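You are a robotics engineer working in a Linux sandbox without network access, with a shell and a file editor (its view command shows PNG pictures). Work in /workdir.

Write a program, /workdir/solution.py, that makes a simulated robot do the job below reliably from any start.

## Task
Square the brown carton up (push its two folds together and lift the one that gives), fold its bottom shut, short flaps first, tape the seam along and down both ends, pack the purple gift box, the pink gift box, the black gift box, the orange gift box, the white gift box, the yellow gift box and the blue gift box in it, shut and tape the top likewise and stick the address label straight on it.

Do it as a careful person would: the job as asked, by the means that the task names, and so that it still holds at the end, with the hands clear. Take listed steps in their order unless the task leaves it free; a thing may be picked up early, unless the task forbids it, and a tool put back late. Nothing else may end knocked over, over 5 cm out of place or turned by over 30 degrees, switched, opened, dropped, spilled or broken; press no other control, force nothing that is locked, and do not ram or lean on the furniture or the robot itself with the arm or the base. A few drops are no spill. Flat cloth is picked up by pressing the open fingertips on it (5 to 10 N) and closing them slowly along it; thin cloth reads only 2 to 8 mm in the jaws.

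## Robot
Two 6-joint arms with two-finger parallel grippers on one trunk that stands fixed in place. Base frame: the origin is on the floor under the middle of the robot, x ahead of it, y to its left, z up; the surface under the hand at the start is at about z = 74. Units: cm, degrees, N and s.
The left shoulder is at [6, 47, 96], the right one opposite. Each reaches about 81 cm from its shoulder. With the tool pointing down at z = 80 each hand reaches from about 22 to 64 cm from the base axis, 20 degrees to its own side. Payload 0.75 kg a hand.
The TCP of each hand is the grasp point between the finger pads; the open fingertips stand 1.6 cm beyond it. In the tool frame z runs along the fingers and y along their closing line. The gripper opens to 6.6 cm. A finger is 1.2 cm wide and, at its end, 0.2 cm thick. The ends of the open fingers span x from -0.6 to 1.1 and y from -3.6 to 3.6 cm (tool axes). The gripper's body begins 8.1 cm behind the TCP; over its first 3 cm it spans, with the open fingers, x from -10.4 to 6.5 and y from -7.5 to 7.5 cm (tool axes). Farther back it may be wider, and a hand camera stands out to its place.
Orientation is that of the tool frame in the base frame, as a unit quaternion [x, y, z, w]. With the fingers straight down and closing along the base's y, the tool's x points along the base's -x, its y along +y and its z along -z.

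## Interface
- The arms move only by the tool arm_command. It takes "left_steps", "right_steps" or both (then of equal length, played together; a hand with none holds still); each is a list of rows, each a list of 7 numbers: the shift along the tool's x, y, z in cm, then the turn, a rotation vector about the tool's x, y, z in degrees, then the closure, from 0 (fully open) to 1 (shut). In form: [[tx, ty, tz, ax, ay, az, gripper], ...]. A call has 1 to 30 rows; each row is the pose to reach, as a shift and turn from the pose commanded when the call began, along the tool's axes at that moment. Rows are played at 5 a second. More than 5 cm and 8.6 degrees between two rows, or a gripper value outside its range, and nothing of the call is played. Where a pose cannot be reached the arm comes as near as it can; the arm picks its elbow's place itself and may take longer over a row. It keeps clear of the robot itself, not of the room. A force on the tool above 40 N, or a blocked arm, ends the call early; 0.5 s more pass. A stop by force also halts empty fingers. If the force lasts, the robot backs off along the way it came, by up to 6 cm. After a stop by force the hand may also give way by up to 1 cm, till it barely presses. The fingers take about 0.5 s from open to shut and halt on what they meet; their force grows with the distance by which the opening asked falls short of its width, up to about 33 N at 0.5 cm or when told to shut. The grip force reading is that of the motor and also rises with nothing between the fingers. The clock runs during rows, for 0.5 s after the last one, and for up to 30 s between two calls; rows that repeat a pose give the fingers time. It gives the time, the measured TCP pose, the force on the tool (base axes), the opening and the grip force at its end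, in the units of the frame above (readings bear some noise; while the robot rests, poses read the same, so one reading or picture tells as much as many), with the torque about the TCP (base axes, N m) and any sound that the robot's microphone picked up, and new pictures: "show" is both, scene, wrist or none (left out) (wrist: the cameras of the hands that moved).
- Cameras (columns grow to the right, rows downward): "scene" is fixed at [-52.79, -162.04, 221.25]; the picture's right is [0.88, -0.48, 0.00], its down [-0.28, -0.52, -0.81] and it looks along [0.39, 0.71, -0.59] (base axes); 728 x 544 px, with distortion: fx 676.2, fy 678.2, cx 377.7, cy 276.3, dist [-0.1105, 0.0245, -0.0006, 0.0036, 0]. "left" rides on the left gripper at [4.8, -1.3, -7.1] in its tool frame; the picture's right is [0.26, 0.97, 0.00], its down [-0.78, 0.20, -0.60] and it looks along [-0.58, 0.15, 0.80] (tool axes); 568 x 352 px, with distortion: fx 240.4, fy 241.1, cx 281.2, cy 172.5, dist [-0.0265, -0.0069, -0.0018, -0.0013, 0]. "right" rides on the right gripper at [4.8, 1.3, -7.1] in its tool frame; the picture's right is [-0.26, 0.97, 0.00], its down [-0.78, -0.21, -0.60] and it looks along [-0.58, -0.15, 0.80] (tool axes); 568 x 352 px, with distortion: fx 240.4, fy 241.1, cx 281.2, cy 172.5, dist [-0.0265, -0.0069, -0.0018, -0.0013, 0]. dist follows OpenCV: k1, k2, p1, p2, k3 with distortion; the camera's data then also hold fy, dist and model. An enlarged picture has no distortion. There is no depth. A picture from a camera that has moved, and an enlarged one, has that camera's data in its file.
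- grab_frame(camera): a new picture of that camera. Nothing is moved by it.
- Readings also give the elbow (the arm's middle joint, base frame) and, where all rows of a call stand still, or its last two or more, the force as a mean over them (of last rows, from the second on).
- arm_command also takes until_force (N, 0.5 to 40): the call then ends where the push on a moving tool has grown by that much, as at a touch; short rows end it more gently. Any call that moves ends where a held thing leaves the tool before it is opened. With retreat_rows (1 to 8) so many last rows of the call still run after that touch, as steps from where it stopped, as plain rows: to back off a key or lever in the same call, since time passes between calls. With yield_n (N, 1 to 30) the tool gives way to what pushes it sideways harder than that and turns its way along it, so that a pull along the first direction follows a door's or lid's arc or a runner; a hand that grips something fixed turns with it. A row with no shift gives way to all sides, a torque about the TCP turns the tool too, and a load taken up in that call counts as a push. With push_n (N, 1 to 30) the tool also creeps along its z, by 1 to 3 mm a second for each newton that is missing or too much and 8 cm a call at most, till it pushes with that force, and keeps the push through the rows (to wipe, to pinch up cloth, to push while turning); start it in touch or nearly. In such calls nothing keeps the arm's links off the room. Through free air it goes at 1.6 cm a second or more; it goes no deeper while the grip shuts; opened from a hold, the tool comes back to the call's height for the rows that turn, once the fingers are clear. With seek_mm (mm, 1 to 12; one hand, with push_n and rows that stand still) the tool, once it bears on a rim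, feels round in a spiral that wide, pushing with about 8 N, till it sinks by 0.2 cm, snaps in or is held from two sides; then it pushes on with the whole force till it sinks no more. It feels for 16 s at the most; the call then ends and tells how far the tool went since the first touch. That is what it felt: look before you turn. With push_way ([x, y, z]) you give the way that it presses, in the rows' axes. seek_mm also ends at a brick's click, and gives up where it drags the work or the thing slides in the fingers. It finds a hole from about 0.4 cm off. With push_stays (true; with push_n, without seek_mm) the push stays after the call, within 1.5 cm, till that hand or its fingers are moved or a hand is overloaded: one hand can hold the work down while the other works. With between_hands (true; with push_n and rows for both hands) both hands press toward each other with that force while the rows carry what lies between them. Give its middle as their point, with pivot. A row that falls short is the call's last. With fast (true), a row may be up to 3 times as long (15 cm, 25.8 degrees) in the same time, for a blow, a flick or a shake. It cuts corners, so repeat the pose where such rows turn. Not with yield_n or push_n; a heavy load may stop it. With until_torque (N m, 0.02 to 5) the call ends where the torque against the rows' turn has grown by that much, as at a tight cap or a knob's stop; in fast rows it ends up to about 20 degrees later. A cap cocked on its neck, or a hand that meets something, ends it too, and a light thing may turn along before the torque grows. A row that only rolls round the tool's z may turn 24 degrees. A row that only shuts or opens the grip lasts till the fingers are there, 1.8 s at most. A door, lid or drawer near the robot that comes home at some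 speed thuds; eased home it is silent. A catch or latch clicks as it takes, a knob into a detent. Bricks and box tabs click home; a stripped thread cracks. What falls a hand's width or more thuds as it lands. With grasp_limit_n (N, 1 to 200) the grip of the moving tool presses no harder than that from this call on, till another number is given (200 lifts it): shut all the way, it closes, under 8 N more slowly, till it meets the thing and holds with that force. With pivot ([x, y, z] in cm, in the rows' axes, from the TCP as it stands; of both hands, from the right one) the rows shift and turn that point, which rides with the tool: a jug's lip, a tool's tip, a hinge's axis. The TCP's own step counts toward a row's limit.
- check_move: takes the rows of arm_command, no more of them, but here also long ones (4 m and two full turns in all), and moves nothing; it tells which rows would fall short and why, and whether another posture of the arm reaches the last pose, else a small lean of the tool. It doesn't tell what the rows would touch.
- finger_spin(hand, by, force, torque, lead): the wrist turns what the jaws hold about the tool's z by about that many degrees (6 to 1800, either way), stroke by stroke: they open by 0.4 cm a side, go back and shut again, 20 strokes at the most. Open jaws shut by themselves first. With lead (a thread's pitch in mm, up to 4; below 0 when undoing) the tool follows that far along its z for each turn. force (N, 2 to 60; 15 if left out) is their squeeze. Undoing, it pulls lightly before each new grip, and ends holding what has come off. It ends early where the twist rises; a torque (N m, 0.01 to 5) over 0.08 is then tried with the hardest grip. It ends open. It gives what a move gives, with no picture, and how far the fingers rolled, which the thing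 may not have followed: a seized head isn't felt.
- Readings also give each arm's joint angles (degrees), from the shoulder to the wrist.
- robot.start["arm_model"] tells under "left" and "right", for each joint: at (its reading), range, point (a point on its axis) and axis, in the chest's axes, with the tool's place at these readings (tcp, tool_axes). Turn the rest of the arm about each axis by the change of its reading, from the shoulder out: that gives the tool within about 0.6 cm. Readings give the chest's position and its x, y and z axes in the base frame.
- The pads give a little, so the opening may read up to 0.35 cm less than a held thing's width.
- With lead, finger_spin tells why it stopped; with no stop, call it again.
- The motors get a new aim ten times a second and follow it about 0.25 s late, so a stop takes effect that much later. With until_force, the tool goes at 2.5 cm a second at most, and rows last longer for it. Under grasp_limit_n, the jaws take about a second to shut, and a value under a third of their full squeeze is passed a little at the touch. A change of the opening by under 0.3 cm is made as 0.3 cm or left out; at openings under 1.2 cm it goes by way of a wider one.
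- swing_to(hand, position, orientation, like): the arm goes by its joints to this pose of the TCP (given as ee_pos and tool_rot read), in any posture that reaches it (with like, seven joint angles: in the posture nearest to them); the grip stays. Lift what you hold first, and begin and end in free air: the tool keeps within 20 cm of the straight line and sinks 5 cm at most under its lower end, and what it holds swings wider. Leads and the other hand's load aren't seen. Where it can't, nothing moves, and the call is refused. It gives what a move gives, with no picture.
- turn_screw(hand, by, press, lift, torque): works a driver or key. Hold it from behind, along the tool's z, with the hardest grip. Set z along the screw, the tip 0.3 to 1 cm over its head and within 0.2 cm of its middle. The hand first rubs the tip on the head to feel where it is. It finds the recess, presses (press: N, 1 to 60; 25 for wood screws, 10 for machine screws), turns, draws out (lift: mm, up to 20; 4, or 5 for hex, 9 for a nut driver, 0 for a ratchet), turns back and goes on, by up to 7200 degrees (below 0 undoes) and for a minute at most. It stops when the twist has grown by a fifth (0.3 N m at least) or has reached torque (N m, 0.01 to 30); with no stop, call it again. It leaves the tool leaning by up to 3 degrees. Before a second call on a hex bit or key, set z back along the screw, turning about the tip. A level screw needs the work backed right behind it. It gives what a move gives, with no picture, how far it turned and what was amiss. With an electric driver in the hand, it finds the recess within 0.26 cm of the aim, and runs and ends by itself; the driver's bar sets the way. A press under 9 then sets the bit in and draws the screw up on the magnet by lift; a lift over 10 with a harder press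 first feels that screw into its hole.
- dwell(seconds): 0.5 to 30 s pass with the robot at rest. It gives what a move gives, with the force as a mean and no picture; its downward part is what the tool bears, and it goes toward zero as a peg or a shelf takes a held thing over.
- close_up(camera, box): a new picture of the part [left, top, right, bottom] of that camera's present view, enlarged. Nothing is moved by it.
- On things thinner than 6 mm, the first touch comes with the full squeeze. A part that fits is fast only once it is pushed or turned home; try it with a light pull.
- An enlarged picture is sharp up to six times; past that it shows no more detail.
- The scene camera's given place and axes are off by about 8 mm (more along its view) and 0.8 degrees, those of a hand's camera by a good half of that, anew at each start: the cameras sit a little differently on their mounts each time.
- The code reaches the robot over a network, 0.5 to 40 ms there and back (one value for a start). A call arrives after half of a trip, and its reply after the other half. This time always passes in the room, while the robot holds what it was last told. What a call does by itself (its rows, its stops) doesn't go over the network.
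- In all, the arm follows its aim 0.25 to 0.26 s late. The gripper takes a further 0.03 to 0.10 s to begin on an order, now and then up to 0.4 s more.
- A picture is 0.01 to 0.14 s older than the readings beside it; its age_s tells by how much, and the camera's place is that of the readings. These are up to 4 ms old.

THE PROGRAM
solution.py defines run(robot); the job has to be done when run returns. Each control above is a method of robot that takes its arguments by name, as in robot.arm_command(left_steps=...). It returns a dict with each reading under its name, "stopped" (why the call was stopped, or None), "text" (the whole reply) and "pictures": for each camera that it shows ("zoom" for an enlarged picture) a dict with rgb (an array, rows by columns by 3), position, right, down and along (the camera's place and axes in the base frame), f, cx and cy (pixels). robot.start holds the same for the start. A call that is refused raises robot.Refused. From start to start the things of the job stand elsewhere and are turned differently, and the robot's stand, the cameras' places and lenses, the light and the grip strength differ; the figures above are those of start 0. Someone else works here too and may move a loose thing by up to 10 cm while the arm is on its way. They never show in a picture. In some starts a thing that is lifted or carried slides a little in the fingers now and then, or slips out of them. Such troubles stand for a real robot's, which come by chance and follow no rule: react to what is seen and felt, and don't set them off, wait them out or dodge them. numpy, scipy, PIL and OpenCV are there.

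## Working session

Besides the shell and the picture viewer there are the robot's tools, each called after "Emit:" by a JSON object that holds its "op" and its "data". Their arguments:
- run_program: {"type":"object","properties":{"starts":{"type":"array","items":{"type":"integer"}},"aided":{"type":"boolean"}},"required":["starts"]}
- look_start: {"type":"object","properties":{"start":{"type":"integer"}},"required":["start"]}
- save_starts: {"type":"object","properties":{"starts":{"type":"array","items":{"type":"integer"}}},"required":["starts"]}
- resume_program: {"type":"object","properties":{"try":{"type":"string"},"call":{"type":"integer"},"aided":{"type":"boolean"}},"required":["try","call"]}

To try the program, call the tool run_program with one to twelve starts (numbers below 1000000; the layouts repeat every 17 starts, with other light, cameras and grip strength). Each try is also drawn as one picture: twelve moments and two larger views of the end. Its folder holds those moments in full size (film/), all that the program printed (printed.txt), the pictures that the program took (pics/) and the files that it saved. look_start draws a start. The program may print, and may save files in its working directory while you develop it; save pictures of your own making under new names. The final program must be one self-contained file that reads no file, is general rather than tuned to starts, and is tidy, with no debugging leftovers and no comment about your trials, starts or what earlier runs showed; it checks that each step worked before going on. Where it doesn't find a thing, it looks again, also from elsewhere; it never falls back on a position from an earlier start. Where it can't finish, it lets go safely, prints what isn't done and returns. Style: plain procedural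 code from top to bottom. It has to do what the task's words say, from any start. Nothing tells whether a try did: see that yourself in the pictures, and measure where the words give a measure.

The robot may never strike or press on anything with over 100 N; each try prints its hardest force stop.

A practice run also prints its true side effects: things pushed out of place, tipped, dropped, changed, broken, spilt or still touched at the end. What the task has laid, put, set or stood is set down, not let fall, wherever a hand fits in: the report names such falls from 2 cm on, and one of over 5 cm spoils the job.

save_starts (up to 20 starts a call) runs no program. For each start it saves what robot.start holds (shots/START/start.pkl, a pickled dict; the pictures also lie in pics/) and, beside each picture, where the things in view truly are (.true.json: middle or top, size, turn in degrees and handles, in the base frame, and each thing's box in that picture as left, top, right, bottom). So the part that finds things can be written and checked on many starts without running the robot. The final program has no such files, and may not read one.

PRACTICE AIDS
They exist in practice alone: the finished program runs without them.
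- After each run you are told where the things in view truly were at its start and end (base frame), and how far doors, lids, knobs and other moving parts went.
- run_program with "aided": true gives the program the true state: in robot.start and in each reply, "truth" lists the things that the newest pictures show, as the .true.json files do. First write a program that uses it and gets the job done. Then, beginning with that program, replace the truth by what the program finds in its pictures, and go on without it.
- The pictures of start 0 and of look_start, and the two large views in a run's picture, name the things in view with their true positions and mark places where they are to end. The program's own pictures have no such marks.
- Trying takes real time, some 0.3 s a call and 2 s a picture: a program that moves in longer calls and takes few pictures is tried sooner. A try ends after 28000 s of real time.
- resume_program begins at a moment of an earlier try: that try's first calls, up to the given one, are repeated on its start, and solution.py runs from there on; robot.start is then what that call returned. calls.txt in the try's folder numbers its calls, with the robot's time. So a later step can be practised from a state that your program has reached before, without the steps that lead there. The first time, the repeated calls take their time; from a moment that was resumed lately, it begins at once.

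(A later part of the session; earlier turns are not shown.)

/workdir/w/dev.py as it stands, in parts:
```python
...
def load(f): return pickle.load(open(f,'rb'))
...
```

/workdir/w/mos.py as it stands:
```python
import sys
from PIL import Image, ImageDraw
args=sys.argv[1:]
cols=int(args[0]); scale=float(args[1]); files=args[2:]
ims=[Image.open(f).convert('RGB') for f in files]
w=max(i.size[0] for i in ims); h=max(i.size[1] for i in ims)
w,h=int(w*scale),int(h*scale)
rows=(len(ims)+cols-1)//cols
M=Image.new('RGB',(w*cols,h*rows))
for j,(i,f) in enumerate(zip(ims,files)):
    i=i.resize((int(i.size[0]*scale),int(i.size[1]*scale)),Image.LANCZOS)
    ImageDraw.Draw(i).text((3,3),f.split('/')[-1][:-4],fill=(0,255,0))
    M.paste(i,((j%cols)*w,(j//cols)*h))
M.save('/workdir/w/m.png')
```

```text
truly, at the end (base frame, cm): brown carton middle [45.1, 6.1, 79.2], turned -45.0 degrees; address label middle [41.8, 2.7, 84.5], turned -135.0 degrees; brown carton left top flap middle [33.7, 5.4, 83.9], turned to 89.9 degrees (shut 90.0, open 0.0); brown carton left wall middle [30.5, 8.3, 79.2], turned to 87.7 degrees (shut 90.0, open 0.0); brown carton front top flap middle [42.0, 3.1, 84.3], turned to 90.2 degrees (shut 90.0, open 0.0); label feeder middle [53.2, 35.0, 77.7], turned -83.0 degrees; brown carton back top flap middle [36.3, -3.6, 84.3], turned to 90.2 degrees (shut 90.0, open 0.0); brown carton right top flap middle [44.7, -6.0, 83.0], turned to 101.7 degrees (shut 90.0, open 0.0); red tape gun middle [41.2, -31.3, 76.9], turned 8.0 degrees; brown carton back wall middle [33.3, -6.6, 79.2], turned to 92.3 degrees (shut 90.0, open 0.0); brown carton back bottom flap middle [36.3, -3.6, 74.2], turned to 90.0 degrees (shut 90.0, open 0.0); brown carton right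 wall middle [47.8, -8.9, 79.2], turned to 87.7 degrees (shut 90.0, open 0.0); red spring middle [31.7, -57.0, 75.0], turned -90.0 degrees
truly, parts that move: brown carton back bottom flap turns from 90 (shut) to 0 (open) degrees: 0 at the start, -4.7 to 90.5 on the way, 90 at the end; brown carton right bottom flap turns from 90 (shut) to 0 (open) degrees: -0 at the start, -0 to 163.9 on the way, 89.7 at the end; brown carton back wall turns from 90 (shut) to 0 (open) degrees: 178 at the start, 45 to 178 on the way, 92.3 at the end; brown carton back top flap turns from 90 (shut) to 0 (open) degrees: 0 at the start, -83.3 to 90.6 on the way, 90.2 at the end; brown carton left top flap turns from 90 (shut) to 0 (open) degrees: 0 at the start, 0 to 100.1 on the way, 89.9 at the end; brown carton front bottom flap turns from 90 (shut) to 0 (open) degrees: 0 at the start, 0 to 90.5 on the way, 90 at the end; brown carton left bottom flap turns from 90 (shut) to 0 (open) degrees: 0 at the start, 0 to 162.8 on the way, 89.7 at the end; brown carton left wall turns from 90 (shut) to 0 (open) degrees: 2 at the start, 2 to 135 on the way, 87.7 at the end

start 471: the program ran to its end; ended at 946 s after 635 calls; force stops 0; side effects: none; picture: runs/168_start471/film.png
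truly, at the start (base frame, cm): brown carton middle [34.7, 7.5, 74.2], turned -90.0 degrees; purple gift box middle [25.7, 24.2, 75.9], turned -144.0 degrees; brown carton inside top [30.2, 7.5, 82.8], turned -90.0 degrees; pink gift box middle [43.5, 41.7, 75.9], turned -77.0 degrees; black gift box middle [54.0, 21.2, 75.9], turned 89.0 degrees; orange gift box middle [27.3, 44.6, 75.9], turned -160.0 degrees; white gift box middle [28.1, -44.1, 75.9], turned -8.0 degrees; yellow gift box middle [57.5, -46.8, 75.9], turned -39.0 degrees; blue gift box middle [34.7, -53.6, 75.9], turned -169.0 degrees; address label middle [46.2, 31.0, 81.5], turned -90.0 degrees; brown carton back wall middle [34.7, -9.5, 75.2], turned to 178.0 degrees (shut 90.0, open 0.0); brown carton right wall middle [34.7, -13.0, 74.5], turned to 2.0 degrees (shut 90.0, open 0.0); brown carton back bottom flap middle [25.3, -9.5, 75.2], turned to 0.0 degrees (shut 90.0, open 0.0); brown carton back top flap middle [44.1, -9.5, 75.2], turned to 0.0 degrees (shut 90.0, open 0.0); brown carton left wall middle [34.7, 11.0, 74.9], turned to 2.0 degrees (shut 90.0, open 0.0); brown carton right top flap middle [43.7, -13.0, 74.5], turned to -0.0 degrees (shut 90.0, open 0.0)
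truly, at the end (base frame, cm): brown carton middle [44.4, 4.0, 79.2], turned -46.0 degrees; address label middle [40.9, 0.5, 84.5], turned -136.0 degrees; label feeder middle [48.8, 31.0, 77.7], turned -90.0 degrees; red tape gun middle [37.5, -32.8, 76.9], turned 2.0 degrees; brown carton left top flap middle [33.0, 3.5, 83.9], turned to 89.9 degrees (shut 90.0, open 0.0); brown carton left wall middle [29.9, 6.4, 79.2], turned to 87.8 degrees (shut 90.0, open 0.0); brown carton front top flap middle [41.3, 1.0, 84.3], turned to 90.2 degrees (shut 90.0, open 0.0); red spring middle [26.7, -62.0, 75.0], turned -90.0 degrees; tall bronze bearing middle [36.2, -62.0, 75.3], turned -90.0 degrees; brown carton back top flap middle [35.5, -5.6, 84.3], turned to 90.2 degrees (shut 90.0, open 0.0); red spring middle [26.7, -67.2, 75.0], turned -20.0 degrees; low brass bearing middle [36.2, -68.0, 74.8], turned -87.0 degrees; dark bearing cap middle [47.7, -62.5, 74.9], turned -87.0 degrees; brown carton right top flap middle [43.8, -8.1, 83.1], turned to 101.5 degrees (shut 90.0, open 0.0); red spring middle [26.7, -72.4, 75.0], turned 50.0 degrees; tall bronze bearing middle [47.7, -68.5, 75.3], turned -93.0 degrees
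truly, parts that move: brown carton back wall turns from 90 (shut) to 0 (open) degrees: 178 at the start, 45 to 178 on the way, 92.2 at the end; brown carton right wall turns from 90 (shut) to 0 (open) degrees: 2 at the start, 2 to 135 on the way, 87.8 at the end; brown carton back bottom flap turns from 90 (shut) to 0 (open) degrees: 0 at the start, -4.2 to 90.6 on the way, 90 at the end; brown carton back top flap turns from 90 (shut) to 0 (open) degrees: 0 at the start, -80.7 to 90.6 on the way, 90.2 at the end; brown carton left wall turns from 90 (shut) to 0 (open) degrees: 2 at the start, 2 to 135 on the way, 87.8 at the end; brown carton right top flap turns from 90 (shut) to 0 (open) degrees: -0 at the start, -0 to 167.1 on the way, 101.5 at the end; brown carton left top flap turns from 90 (shut) to 0 (open) degrees: 0 at the start, 0 to 100 on the way, 89.9 at the end; brown carton left bottom flap turns from 90 (shut) to 0 (open) degrees: 0 at the start, 0 to 162.7 on the way, 89.7 at the end

start 472: the program ran to its end; ended at 952 s after 649 calls; force stops 0; side effects: none; picture: runs/168_start472/film.png
truly, at the start (base frame, cm): brown carton middle [35.3, 12.4, 74.2], turned -95.0 degrees; purple gift box middle [32.6, 39.8, 75.9], turned -39.0 degrees; brown carton inside top [30.8, 12.8, 82.8], turned -95.0 degrees; pink gift box middle [49.6, 48.6, 75.9], turned 112.0 degrees; black gift box middle [41.4, 31.1, 75.9], turned -146.0 degrees; orange gift box middle [26.4, 31.0, 75.9], turned -63.0 degrees; white gift box middle [37.0, -37.5, 75.9], turned 162.0 degrees; yellow gift box middle [53.9, -1.4, 75.9], turned -42.0 degrees; blue gift box middle [61.2, -40.1, 75.9], turned -97.0 degrees; address label middle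 [54.3, 33.0, 81.5], turned -81.0 degrees; brown carton back wall middle [33.9, -4.5, 75.2], turned to 178.0 degrees (shut 90.0, open 0.0); brown carton back top flap middle [43.3, -5.3, 75.2], turned to 0.0 degrees (shut 90.0, open 0.0); brown carton back bottom flap middle [24.6, -3.7, 75.2], turned to 0.0 degrees (shut 90.0, open 0.0); label feeder middle [56.8, 33.4, 77.7], turned -81.0 degrees; brown carton right bottom flap middle [24.7, -7.3, 74.5], turned to -0.0 degrees (shut 90.0, open 0.0); brown carton front top flap middle [44.6, 11.7, 74.2], turned to 0.0 degrees (shut 90.0, open 0.0)
truly, at the end (base frame, cm): brown carton middle [42.6, 3.6, 79.2], turned -46.0 degrees; address label middle [39.2, 0.0, 84.5], turned -136.0 degrees; brown carton left top flap middle [31.2, 3.0, 83.9], turned to 89.9 degrees (shut 90.0, open 0.0); brown carton front top flap middle [39.5, 0.6, 84.3], turned to 90.1 degrees (shut 90.0, open 0.0); brown carton left wall middle [28.1, 6.0, 79.2], turned to 87.7 degrees (shut 90.0, open 0.0); red tape gun middle [41.2, -25.0, 76.9], turned -7.0 degrees; label feeder middle [56.8, 33.4, 77.7], turned -81.0 degrees; brown carton back wall middle [30.6, -9.0, 79.2], turned to 92.3 degrees (shut 90.0, open 0.0); brown carton back top flap middle [33.7, -6.0, 84.3], turned to 90.1 degrees (shut 90.0, open 0.0); brown carton right top flap middle [42.1, -8.5, 83.0], turned to 102.4 degrees (shut 90.0, open 0.0); red spring middle [31.7, -57.0, 75.0], turned -90.0 degrees; brown carton right wall middle [45.1, -11.4, 79.2], turned to 87.7 degrees (shut 90.0, open 0.0); tall bronze bearing middle [41.2, -57.0, 75.3], turned -90.0 degrees; red spring middle [31.7, -62.2, 75.0], turned -20.0 degrees; low brass bearing middle [41.2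, -63.0, 74.8], turned -87.0 degrees; red spring middle [31.7, -67.4, 75.0], turned 50.0 degrees
truly, parts that move: brown carton back wall turns from 90 (shut) to 0 (open) degrees: 178 at the start, 45 to 178 on the way, 92.3 at the end; brown carton back top flap turns from 90 (shut) to 0 (open) degrees: 0 at the start, -79.2 to 90.6 on the way, 90.1 at the end; brown carton back bottom flap turns from 90 (shut) to 0 (open) degrees: 0 at the start, -4.4 to 90.5 on the way, 90 at the end; brown carton right bottom flap turns from 90 (shut) to 0 (open) degrees: -0 at the start, -0 to 163.2 on the way, 89.7 at the end; brown carton front top flap turns from 90 (shut) to 0 (open) degrees: 0 at the start, -79.2 to 90.3 on the way, 90.1 at the end; brown carton left top flap turns from 90 (shut) to 0 (open) degrees: 0 at the start, 0 to 100.1 on the way, 89.9 at the end; brown carton left wall turns from 90 (shut) to 0 (open) degrees: 2 at the start, 2 to 135 on the way, 87.7 at the end; brown carton left bottom flap turns from 90 (shut) to 0 (open) degrees: 0 at the start, 0 to 162.7 on the way, 89.7 at the end

start 473: the program ran to its end; ended at 941 s after 640 calls; force stops 0; side effects: none; picture: runs/168_start473/film.png
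truly, at the start (base frame, cm): purple gift box middle [57.9, 40.5, 75.9], turned -136.0 degrees; brown carton inside top [41.4, 2.6, 82.8], turned -89.0 degrees; pink gift box middle [43.4, 30.6, 75.9], turned -79.0 degrees; black gift box middle [35.3, 38.9, 75.9], turned 1.0 degrees; orange gift box middle [43.5, 44.0, 75.9], turned 94.0 degrees; white gift box middle [33.0, -46.1, 75.9], turned 173.0 degrees; yellow gift box middle [46.2, -47.7, 75.9], turned 86.0 degrees; blue gift box middle [57.9, -45.5, 75.9], turned 121.0 degrees; address label middle [62.5, 25.3, 81.5], turned -79.0 degrees; brown carton back bottom flap middle [36.8, -14.4, 75.2], turned to 0.0 degrees (shut 90.0, open 0.0); brown carton back wall middle [46.2, -14.3, 75.2], turned to 178.0 degrees (shut 90.0, open 0.0); brown carton front bottom flap middle [36.5, 2.5, 74.2], turned to 0.0 degrees (shut 90.0, open 0.0); brown carton left bottom flap middle [36.9, 6.1, 74.9], turned to 0.0 degrees (shut 90.0, open 0.0); brown carton left wall middle [45.9, 6.2, 74.9], turned to 2.0 degrees (shut 90.0, open 0.0); brown carton back top flap middle [55.5, -14.2, 75.2], turned to 0.0 degrees (shut 90.0, open 0.0); red tape gun middle [46.2, -33.2, 76.9], turned -3.0 degrees
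truly, at the end (base frame, cm): brown carton middle [43.5, 2.8, 79.2], turned -50.0 degrees; address label middle [39.8, -0.7, 84.5], turned -140.0 degrees; brown carton left top flap middle [32.1, 3.0, 83.9], turned to 89.8 degrees (shut 90.0, open 0.0); brown carton left wall middle [29.2, 6.2, 79.2], turned to 87.7 degrees (shut 90.0, open 0.0); brown carton front top flap middle [40.2, 0.0, 84.3], turned to 90.0 degrees (shut 90.0, open 0.0); brown carton back top flap middle [34.0, -6.1, 84.3], turned to 90.1 degrees (shut 90.0, open 0.0); brown carton back wall middle [30.7, -8.9, 79.2], turned to 92.3 degrees (shut 90.0, open 0.0); red tape gun middle [47.5, -33.1, 76.9], turned -3.0 degrees; brown carton right top flap middle [42.1, -9.2, 83.0], turned to 102.8 degrees (shut 90.0, open 0.0); brown carton left bottom flap middle [32.1, 3.0, 74.5], turned to 89.7 degrees (shut 90.0, open 0.0); brown carton right wall middle [45.0, -12.4, 79.2], turned to 87.7 degrees (shut 90.0, open 0.0); label feeder middle [65.1, 25.8, 77.7], turned -79.0 degrees; red spring middle [36.7, -62.0, 75.0], turned -90.0 degrees; tall bronze bearing middle [46.2, -62.0, 75.3], turned -90.0 degrees; red spring middle [36.7, -67.2, 75.0], turned -20.0 degrees
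truly, parts that move: brown carton back bottom flap turns from 90 (shut) to 0 (open) degrees: 0 at the start, -4.3 to 90.6 on the way, 90 at the end; brown carton back wall turns from 90 (shut) to 0 (open) degrees: 178 at the start, 45 to 178 on the way, 92.3 at the end; brown carton front bottom flap turns from 90 (shut) to 0 (open) degrees: 0 at the start, -1.5 to 90.6 on the way, 90 at the end; brown carton left bottom flap turns from 90 (shut) to 0 (open) degrees: 0 at the start, 0 to 162 on the way, 89.7 at the end; brown carton left wall turns from 90 (shut) to 0 (open) degrees: 2 at the start, 2 to 135 on the way, 87.7 at the end; brown carton back top flap turns from 90 (shut) to 0 (open) degrees: 0 at the start, -81.4 to 90.6 on the way, 90.1 at the end; brown carton left top flap turns from 90 (shut) to 0 (open) degrees: 0 at the start, 0 to 100.1 on the way, 89.8 at the end; brown carton front top flap turns from 90 (shut) to 0 (open) degrees: 0 at the start, -80 to 90.3 on the way, 90 at the end

start 474: the program ran to its end; ended at 1062 s after 731 calls; force stops 0; side effects: none; picture: runs/168_start474/film.png
truly, at the start (base frame, cm): brown carton middle [40.7, 11.8, 74.2], turned -62.0 degrees; purple gift box middle [44.2, 43.7, 75.9], turned 147.0 degrees; brown carton inside top [36.7, 9.8, 82.8], turned -62.0 degrees; pink gift box middle [31.4, 39.9, 75.9], turned -76.0 degrees; black gift box middle [35.4, 30.9, 75.9], turned 38.0 degrees; orange gift box middle [43.5, 31.7, 75.9], turned -176.0 degrees; white gift box middle [56.0, -49.5, 75.9], turned 161.0 degrees; yellow gift box middle [36.6, -50.0, 75.9], turned 69.0 degrees; blue gift box middle [75.6, -32.7, 75.9], turned -15.0 degrees; address label middle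 [61.0, 25.4, 81.5], turned -52.0 degrees; brown carton back bottom flap middle [40.2, -7.6, 75.2], turned to 0.0 degrees (shut 90.0, open 0.0); brown carton right bottom flap middle [42.2, -10.5, 74.5], turned to -0.0 degrees (shut 90.0, open 0.0); brown carton back wall middle [48.5, -3.3, 75.2], turned to 178.0 degrees (shut 90.0, open 0.0); brown carton front bottom flap middle [32.3, 7.5, 74.2], turned to 0.0 degrees (shut 90.0, open 0.0); brown carton right wall middle [50.1, -6.4, 74.5], turned to 2.0 degrees (shut 90.0, open 0.0); brown carton left top flap middle [47.0, 19.1, 74.9], turned to 0.0 degrees (shut 90.0, open 0.0)
truly, at the end (base frame, cm): brown carton middle [44.2, 3.5, 79.2], turned -47.0 degrees; address label middle [40.8, 0.0, 84.5], turned -138.0 degrees; brown carton left wall middle [29.7, 6.3, 79.2], turned to 87.7 degrees (shut 90.0, open 0.0); brown carton front top flap middle [41.0, 0.5, 84.3], turned to 90.1 degrees (shut 90.0, open 0.0); brown carton back wall middle [31.9, -8.8, 79.2], turned to 92.3 degrees (shut 90.0, open 0.0); red tape gun middle [46.0, -31.1, 76.9], turned -23.0 degrees; brown carton back top flap middle [35.0, -5.9, 84.3], turned to 90.1 degrees (shut 90.0, open 0.0); brown carton right top flap middle [43.3, -8.6, 83.1], turned to 101.4 degrees (shut 90.0, open 0.0); label feeder middle [63.1, 27.0, 77.7], turned -52.0 degrees; brown carton right wall middle [46.3, -11.6, 79.2], turned to 87.7 degrees (shut 90.0, open 0.0); brown carton back bottom flap middle [35.0, -5.9, 74.2], turned to 90.0 degrees (shut 90.0, open 0.0); brown carton right bottom flap middle [43.3, -8.5, 74.5], turned to 89.7 degrees (shut 90.0, open 0.0); red spring middle [36.7, -62.0, 75.0], turned -90.0 degrees; tall bronze bearing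 middle [46.2, -62.0, 75.3], turned -90.0 degrees; red spring middle [36.7, -67.2, 75.0], turned -20.0 degrees
truly, parts that move: brown carton back bottom flap turns from 90 (shut) to 0 (open) degrees: 0 at the start, -3.9 to 90.6 on the way, 90 at the end; brown carton right bottom flap turns from 90 (shut) to 0 (open) degrees: -0 at the start, -0 to 163.2 on the way, 89.7 at the end; brown carton back wall turns from 90 (shut) to 0 (open) degrees: 178 at the start, 45 to 178 on the way, 92.3 at the end; brown carton front bottom flap turns from 90 (shut) to 0 (open) degrees: 0 at the start, -1.5 to 90.6 on the way, 90 at the end; brown carton right wall turns from 90 (shut) to 0 (open) degrees: 2 at the start, 2 to 135 on the way, 87.7 at the end; brown carton left top flap turns from 90 (shut) to 0 (open) degrees: 0 at the start, 0 to 100.1 on the way, 89.9 at the end; brown carton left bottom flap turns from 90 (shut) to 0 (open) degrees: 0 at the start, 0 to 162.3 on the way, 89.7 at the end; brown carton left wall turns from 90 (shut) to 0 (open) degrees: 2 at the start, 2 to 135 on the way, 87.7 at the end

start 475: the program ran to its end; ended at 941 s after 637 calls; force stops 0; side effects: none; picture: runs/168_start475/film.png
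truly, at the start (base frame, cm): brown carton middle [41.7, 14.0, 74.2], turned -99.0 degrees; purple gift box middle [33.8, 35.4, 75.9], turned 133.0 degrees; brown carton inside top [37.3, 14.7, 82.8], turned -99.0 degrees; pink gift box middle [23.8, 7.2, 75.9], turned -96.0 degrees; black gift box middle [44.5, 51.4, 75.9], turned -22.0 degrees; orange gift box middle [29.4, 48.3, 75.9], turned -25.0 degrees; white gift box middle [72.1, -32.1, 75.9], turned 28.0 degrees; yellow gift box middle [51.0, -40.5, 75.9], turned 69.0 degrees; blue gift box middle [61.6, -37.9, 75.9], turned 155.0 degrees; address label middle [62.4, 30.8, 81.5], turned -97.0 degrees; brown carton back wall middle [39.0, -2.8, 75.2], turned to 178.0 degrees (shut 90.0, open 0.0); brown carton back bottom flap middle [29.7, -1.2, 75.2], turned to 0.0 degrees (shut 90.0, open 0.0); brown carton back top flap middle [48.2, -4.3, 75.2], turned to 0.0 degrees (shut 90.0, open 0.0); red tape gun middle [37.6, -24.3, 76.9], turned -1.0 degrees; brown carton front bottom flap middle [32.5, 15.5, 74.2], turned to 0.0 degrees (shut 90.0, open 0.0); brown carton left wall middle [42.3, 17.5, 74.9], turned to 2.0 degrees (shut 90.0, open 0.0)
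truly, at the end (base frame, cm): brown carton middle [42.7, 2.5, 79.2], turned -49.0 degrees; address label middle [39.2, -0.7, 84.5], turned -139.0 degrees; brown carton left top flap middle [31.3, 2.6, 83.9], turned to 89.9 degrees (shut 90.0, open 0.0); red tape gun middle [39.1, -24.4, 76.9], turned -1.0 degrees; brown carton left wall middle [28.4, 5.8, 79.2], turned to 87.7 degrees (shut 90.0, open 0.0); brown carton front top flap middle [39.5, -0.3, 84.3], turned to 90.2 degrees (shut 90.0, open 0.0); brown carton back top flap middle [33.3, -6.5, 84.3], turned to 90.1 degrees (shut 90.0, open 0.0); brown carton back wall middle [30.0, -9.3, 79.2], turned to 92.3 degrees (shut 90.0, open 0.0); brown carton right top flap middle [41.5, -9.5, 83.0], turned to 102.5 degrees (shut 90.0, open 0.0); brown carton right wall middle [44.4, -12.6, 79.2], turned to 87.7 degrees (shut 90.0, open 0.0); red spring middle [31.7, -57.0, 75.0], turned -90.0 degrees; label feeder middle [65.0, 30.5, 77.7], turned -97.0 degrees; tall bronze bearing middle [41.2, -57.0, 75.3], turned -90.0 degrees; red spring middle [31.7, -62.2, 75.0], turned -20.0 degrees; low brass bearing middle [41.2, -63.0, 74.8], turned -87.0 degrees; red spring middle [31.7, -67.4, 75.0], turned 50.0 degrees
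truly, parts that move: brown carton back wall turns from 90 (shut) to 0 (open) degrees: 178 at the start, 45 to 178 on the way, 92.3 at the end; brown carton back bottom flap turns from 90 (shut) to 0 (open) degrees: 0 at the start, -4.1 to 90.6 on the way, 90 at the end; brown carton back top flap turns from 90 (shut) to 0 (open) degrees: 0 at the start, -78.6 to 90.6 on the way, 90.1 at the end; brown carton front bottom flap turns from 90 (shut) to 0 (open) degrees: 0 at the start, -1.5 to 90.6 on the way, 90 at the end; brown carton left wall turns from 90 (shut) to 0 (open) degrees: 2 at the start, 2 to 135 on the way, 87.7 at the end; brown carton left bottom flap turns from 90 (shut) to 0 (open) degrees: 0 at the start, 0 to 162.5 on the way, 89.7 at the end; brown carton left top flap turns from 90 (shut) to 0 (open) degrees: 0 at the start, 0 to 100.2 on the way, 89.9 at the end; brown carton front top flap turns from 90 (shut) to 0 (open) degrees: 0 at the start, -79.3 to 90.3 on the way, 90.2 at the end
```

```bash
cd /workdir && for d in runs/168_start*; do echo "$d printed=$(wc -c < $d/printed.txt)"; done; cat w/endviews2.py; echo ----; cat w/phases.py; echo ----; python3 w/phases.py 168; python3 w/endviews2.py 168
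```

```text
runs/168_start464 printed=0
runs/168_start465 printed=0
runs/168_start466 printed=0
runs/168_start467 printed=0
runs/168_start468 printed=0
runs/168_start469 printed=0
runs/168_start470 printed=0
runs/168_start471 printed=0
runs/168_start472 printed=0
runs/168_start473 printed=0
runs/168_start474 printed=0
runs/168_start475 printed=0
"""views of both end walls after the top was taped, from a final-build batch"""
import sys,glob,os,cv2,json,numpy as np
rows=[]
for d in sorted(glob.glob('runs/%s_start*'%sys.argv[1])):
    fs=sorted(glob.glob(d+'/pics/*.png'),key=lambda f:int(os.path.basename(f).split('_')[0]))
    num=lambda f:int(os.path.basename(f).split('_')[0]); last=num(fs[-1])
    u=np.array([np.cos(np.radians(-48)),np.sin(np.radians(-48)),0]); C=np.array([37.3,-2.7,81.]); ims=[]
    for end,cam in ((-1,'left'),(1,'right')):
        best=None
        for f in fs:
            if cam not in f or not last-92<num(f)<last-64: continue
            j=json.load(open(f[:-3]+'json')); e=np.array(j['position']); P=C+end*12*u; v=e-P; dist=np.linalg.norm(v)
            a=np.array(j['along']); z=-v@a; x=-v@np.array(j['right'])/z; y=-v@np.array(j['down'])/z
            s=end*v@u/dist
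            if z>5 and abs(x)<0.9 and abs(y)<0.9 and (best is None or s>best[0]): best=(s,f,j['cx']+j['f']*x,j['cy']+j['f']*y)
        if best is None: ims.append(np.zeros((190,300,3),np.uint8)); continue
        im=cv2.imread(best[1]); x0=int(np.clip(best[2]-150,0,im.shape[1]-300)); y0=int(np.clip(best[3]-95,0,im.shape[0]-190)); im=im[y0:y0+190,x0:x0+300].copy()
        cv2.putText(im,'%s %s %d'%(d[-3:],cam,num(best[1])),(4,16),0,0.5,(0,255,0),2); ims.append(im)
    rows.append(np.hstack(ims))
rows+=[rows[0]*0]*(-len(rows)%3)
cv2.imwrite('w/m.png',np.vstack([np.hstack(rows[k:k+3]) for k in range(0,len(rows),3)]))
----
"""counts, from the pictures' names and calls, what was repeated in a final-build batch"""
import sys,glob,os,re,difflib
def seq(d):
    L=[l.split() for l in open(d+'/calls.txt') if re.match(r'\d+ ',l)]
    return L
code=dict(arm_command='a',swing_to='s',grab_frame='G',close_up='Z',dwell='D')
for d in sorted(glob.glob('runs/%s_start*'%sys.argv[1])):
    L=seq(d); s=''.join(code.get(l[3],'?') for l in L)
    dw=[i for i,c in enumerate(s) if c=='D']
    marks=[0]+dw+[len(s)]
    print(d[-3:], 'dwells',len(dw), 'pics per part', [(s[a:b].count('G'),s[a:b].count('Z')) for a,b in zip(marks,marks[1:])], dw)
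----
464 dwells 4 pics per part [(24, 5), (4, 2), (21, 15), (32, 9), (22, 18)] [95, 126, 269, 438]
465 dwells 4 pics per part [(29, 6), (4, 2), (22, 16), (32, 9), (23, 19)] [124, 153, 299, 466]
466 dwells 4 pics per part [(23, 4), (4, 2), (21, 15), (32, 9), (22, 18)] [84, 114, 254, 421]
467 dwells 4 pics per part [(25, 5), (4, 2), (21, 15), (32, 9), (22, 18)] [103, 135, 275, 446]
468 dwells 4 pics per part [(29, 5), (4, 2), (20, 15), (32, 9), (21, 18)] [115, 146, 290, 453]
469 dwells 4 pics per part [(34, 6), (4, 2), (21, 15), (32, 9), (22, 18)] [141, 172, 313, 479]
470 dwells 4 pics per part [(26, 6), (4, 2), (22, 16), (34, 10), (30, 26)] [104, 134, 279, 462]
471 dwells 4 pics per part [(23, 4), (6, 3), (22, 16), (35, 11), (22, 18)] [87, 130, 272, 451]
472 dwells 4 pics per part [(27, 4), (4, 2), (21, 15), (34, 10), (22, 18)] [101, 133, 274, 456]
473 dwells 4 pics per part [(25, 5), (4, 2), (21, 15), (32, 9), (22, 18)] [105, 135, 278, 444]
474 dwells 4 pics per part [(33, 7), (4, 2), (20, 15), (47, 13), (22, 18)] [139, 169, 308, 542]
475 dwells 4 pics per part [(23, 4), (4, 2), (22, 16), (32, 9), (22, 18)] [87, 118, 274, 443]
```

View /workdir/w/m.png

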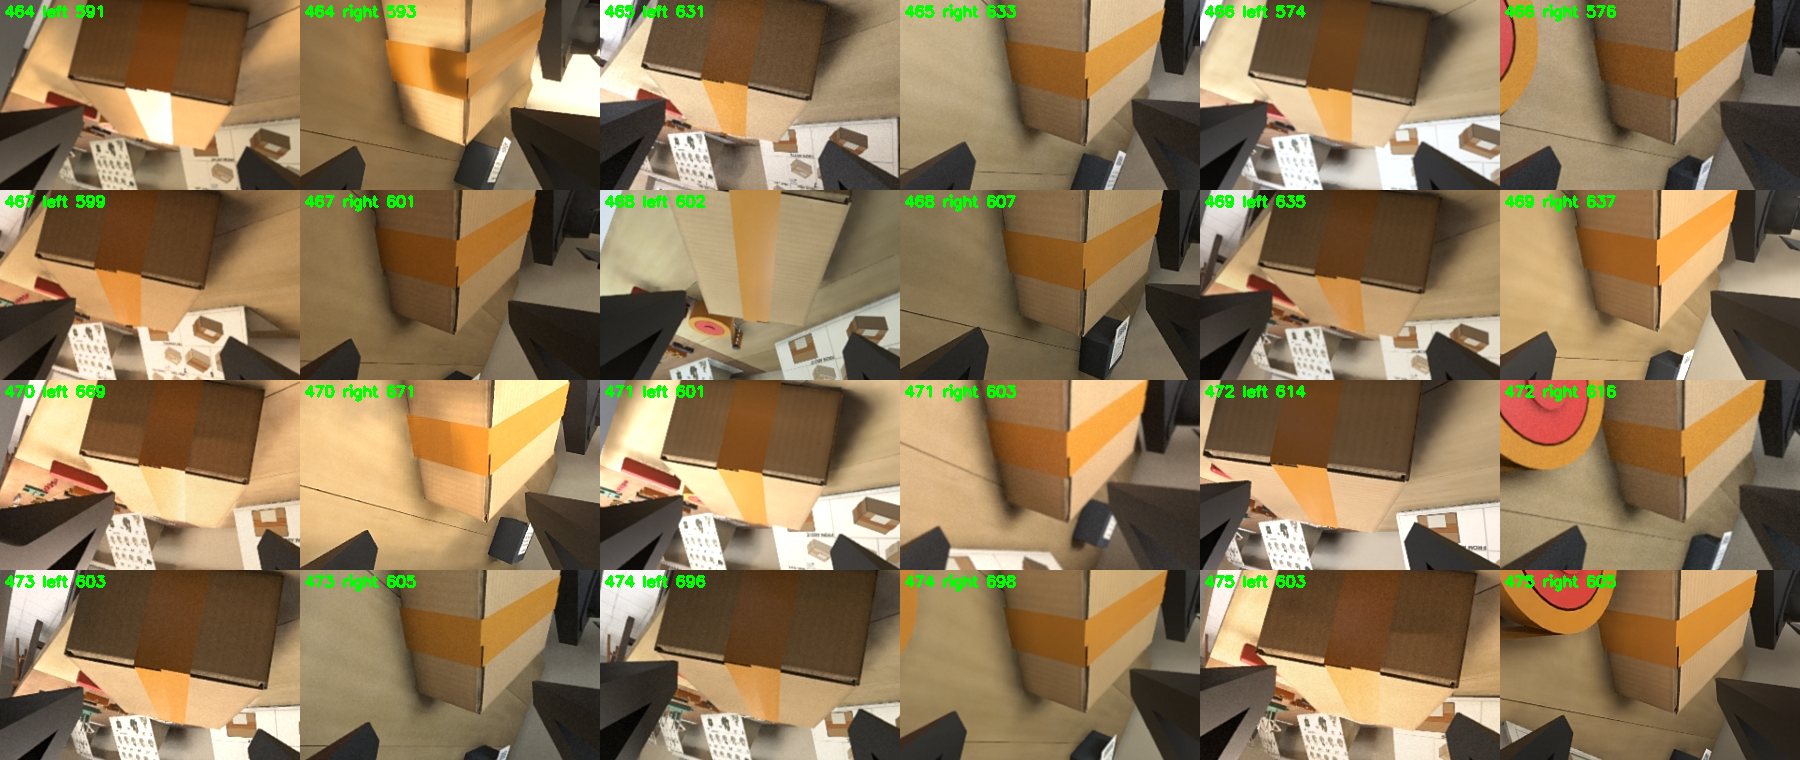

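```bash
cd /workdir && ls runs/168_start474/film; ls runs/168_start474/pics | grep png | awk -F_ '$1>340 && $1<620' | tr '\n' ' '; echo; ls runs/168_start470/pics | grep png | awk -F_ '$1>500' | tr '\n' ' '; sed -n 2415,2482p solution.py; sed -n 2640,2656p solution.py
```

```text
00_0s.png
01_31s.png
02_85s.png
03_125s.png
04_175s.png
05_264s.png
06_329s.png
07_462s.png
08_638s.png
09_833s.png
10_925s.png
11_1062s.png
341_right.png 342_zoom.png 352_left.png 354_right.png 355_zoom.png 360_left.png 364_left.png 367_left.png 375_left.png 376_zoom.png 382_left.png 386_left.png 389_left.png 397_left.png 398_zoom.png 404_left.png 408_left.png 409_zoom.png 417_left.png 421_left.png 423_left.png 429_left.png 431_left.png 432_zoom.png 437_left.png 442_left.png 446_left.png 453_left.png 454_zoom.png 459_left.png 463_left.png 467_left.png 474_left.png 475_zoom.png 480_right.png 484_right.png 488_right.png 496_right.png 497_zoom.png 503_right.png 507_right.png 511_right.png 519_right.png 520_zoom.png 528_right.png 534_right.png 536_right.png 537_zoom.png 541_right.png 545_right.png 548_right.png 555_right.png 557_right.png 558_zoom.png 563_right.png 567_right.png 571_right.png 578_right.png 579_zoom.png 581_left.png 583_right.png 584_zoom.png 596_right.png 597_zoom.png 614_right.png 615_zoom.png 618_right.png 619_zoom.png 
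513_right.png 514_zoom.png 532_right.png 533_zoom.png 536_right.png 537_zoom.png 543_left.png 544_zoom.png 548_left.png 549_zoom.png 559_left.png 560_zoom.png 561_left.png 562_zoom.png 567_left.png 568_zoom.png 570_left.png 571_zoom.png 581_right.png 582_zoom.png 585_right.png 586_zoom.png 593_left.png 594_zoom.png 599_left.png 600_zoom.png 610_left.png 611_zoom.png 612_left.png 613_zoom.png 618_left.png 619_zoom.png 630_left.png 631_zoom.png 637_left.png 638_zoom.png 652_left.png 653_zoom.png 660_right.png 661_zoom.png 663_left.png 666_right.png 667_zoom.png 669_left.png 671_right.png 675_left.png 676_zoom.png 692_right.png 693_zoom.png 695_right.png 696_zoom.png 744_left.png 746_right.png 747_zoom.png 750_left.png 751_zoom.png     inspect(near=(-70, 10), far=(-70, 10))


def ways_in(hand, B):
    """A gift box's ways from over the open carton to B. It leans toward the shoulder, and slides to the left at the last."""
    C = carton_now()
    axis, beside = np.cross(UP, SHOULDER[hand] - C[:3, 3]), B[:3, 3] + 1.5 * C[:3, 0]
    places = [C[:3, 3] + 14.5 * UP, vec(*(0.6 * beside + 0.4 * C[:3, 3])[:2], C[2, 3] + 6), beside + 4.8 * UP, beside + UP, B[:3, 3] + UP]
    return [[pose(place + 0.05 * tilt * UP, turn(axis, tilt) @ B[:3, :3])
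             for place, tilt in zip(places, (last + more, last + more / 3, last + more / 5, last, last))]
            for last in (0, 4, 8, 12) for more in (10, 22)]


def berth_pose(name):
    x, y, layer = BERTHS[GIFTS.index(name)]
    return carton_now() @ pose((x, y, FLOOR + layer * GIFT[2]))


def packing_grip(name):
    """The hand and the slope that suit both the gift box's place and its berth best, after their merit."""
    hand = hand_for(name)
    fingers(hand, 0.2)
    stand_aside(other(hand), carton_now()[None, :3, 3])
    setting = lambda slope: rate(hand, setting_ways(hand, inv(gift_grip(slope, 0)), berth_pose(name), ways_in), reach=8, gap=0.8)[0]
    merits = [(min(rate(hand, grasp_ways(name, slope), [name], gap=0.8)[0], 0.5) + min(setting(slope), 0.3) - abs(slope) / 300, hand, slope)
              for slope in SLOPES[:5]]
    return max(merits)


def lies_in(hand, name):
    """Notes how the carton has shifted, and tells if the gift box shows in its berth; if not, it is looked for on the table."""
    for bearing, tilt in ((0, 5), (60, 20), (-60, 20)):
        views = glance(peek(hand, berth_pose(name)[:3, 3], bearing, tilt, distance=34))
        B = berth_pose(name)
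        model = lambda x: gift_at(shifted(B, x[:3]) @ pose((0, 0, 0), rot_z(x[3])))
        share = max(fit_edges(views, model, (*shift, 0), (1, 1, 0.5, 8), (12, 8, 5, 3), others=blocks_but([name]))[2]
                    for shift in disc(1.5, 1.5))
        if share > 0.35:
            ROOM.update({gift: gift_at(berth_pose(gift)) for gift in GIFTS if gift not in PLACES})
            return True
    PLACES[name] = vec(*B[:2, 3], 0)
    find_again(hand, name, [], fallen=True)
    return False


def pack(name):
    for attempt in range(7):
        merit, hand, slope = packing_grip(name) if len(PLACES[name]) == 3 else (-1, None, None)
        if merit < 0:
            move_aside(name, [])
            merit, hand, slope = packing_grip(name)
        K = take_gift(hand, name, slope)
        if K is not None and set_gift(hand, name, K, berth_pose(name), ways_in) and lies_in(hand, name):
            return
    raise Trouble("could not pack the %s" % title(name))


def pack_all():
    splay_long_flaps()
    for name in GIFTS:
        pack(name)
    for name in GIFTS:
        del ROOM[name]
    inspect()
    set_straight()


# ---------------------------------------------------------------- the label
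        press_label(axes, [(x, y) for x in (-3.8, 0, 3.8) for y in (0, -2.6, 2.6)])
        move(right=shifted(goal("right"), 6 * UP))
        if label_lies():
            return
        set_out("right", [dab(axes, 0, 0)[:1]])
    raise Trouble("the label does not lie flat and straight")


# ---------------------------------------------------------------- the job

STEPS = (("find the things", survey), ("make room for the carton", lay_ready), ("square the carton up", square),
         ("stand it up", stand_up), ("fold its short bottom flaps", crease_short_flaps), ("fold its long bottom flaps", fold_long_flaps),
         ("tape its bottom", tape_shut), ("turn it over", tip_over), ("stand it on its bottom", stand_up),
         ("pack the gift boxes", pack_all), ("shut its top", fold_top_flaps), ("tape its top", tape_shut),
         ("stick the label on", stick_label))
```

```bash
cd /workdir && ls runs/168_start468/pics | grep png | awk -F_ '$1>590 && $1<615' | tr '\n' ' '; 
A=runs/168_start474/pics; B=runs/168_start470/pics
python3 w/mos.py 5 0.48 $A/404_left.png $A/408_left.png $A/409_zoom.png $A/417_left.png $A/421_left.png $A/423_left.png $A/429_left.png $A/431_left.png $A/528_right.png $A/534_right.png $A/537_zoom.png $A/545_right.png $A/548_right.png $A/558_zoom.png $A/578_right.png $B/549_zoom.png $B/560_zoom.png $B/562_zoom.png $B/567_left.png $B/568_zoom.png $B/571_zoom.png $B/582_zoom.png $B/613_zoom.png $B/619_zoom.png $B/631_zoom.png && cp w/m.png w/m1.png
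cat > w/packed.py <<'E'
"""the last hand picture of the packing, and the end, of each try of a batch"""
import sys,glob,os,re,cv2,json,numpy as np
ims=[];ends=[]
for d in sorted(glob.glob('runs/%s_start*'%sys.argv[1])):
    L=[l.split() for l in open(d+'/calls.txt') if re.match(r'\d+ ',l)]
    dw=[i for i,l in enumerate(L) if l[3]=='dwell'][-1]
    grabs=[i for i,l in enumerate(L) if l[3] in('grab_frame','close_up')]
    fs=sorted(glob.glob(d+'/pics/*.png'),key=lambda f:int(os.path.basename(f).split('_')[0]))
    after=len([i for i in grabs if i>dw])
    cand=[f for f in fs[:len(fs)-after] if 'zoom' not in f][-6:]
    best=None
    for f in cand:
        j=json.load(open(f[:-3]+'json')); e=np.array(j['position']); v=np.array([37.3,-2.7,78.])-e
        s=-v[2]/np.linalg.norm(v)+0.004*cand.index(f)*10
        a=np.array(j['along']); z=v@a; x=v@np.array(j['right'])/z; y=v@np.array(j['down'])/z
        if z>5 and abs(x)<0.7 and abs(y)<0.6 and (best is None or s>best[0]): best=(s,f,j['cx']+j['f']*x,j['cy']+j['f']*y)
    im=cv2.imread(best[1]); x0=int(np.clip(best[2]-110,0,im.shape[1]-220)); y0=int(np.clip(best[3]-85,0,im.shape[0]-170)); im=cv2.resize(im[y0:y0+170,x0:x0+220],(400,310),interpolation=cv2.INTER_CUBIC)
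    cv2.putText(im,'%s %s'%(d[-3:],os.path.basename(best[1])[:-4]),(4,16),0,0.5,(0,255,0),2); ims.append(im)
    im=cv2.resize(cv2.imread([f for f in fs if 'zoom' in f][-1]),(400,300),interpolation=cv2.INTER_AREA); cv2.putText(im,d[-3:],(4,16),0,0.5,(0,255,0),2); ends.append(im)
grid=lambda I:np.vstack([np.hstack(I[k:k+4]) for k in range(0,len(I),4)])
cv2.imwrite('w/m2.png',grid(ims)); cv2.imwrite('w/m3.png',grid(ends))
E
python3 w/packed.py 168
```

```text
599_right.png 600_zoom.png 602_left.png 604_right.png 605_zoom.png 607_right.png 611_left.png 612_zoom.png 
```

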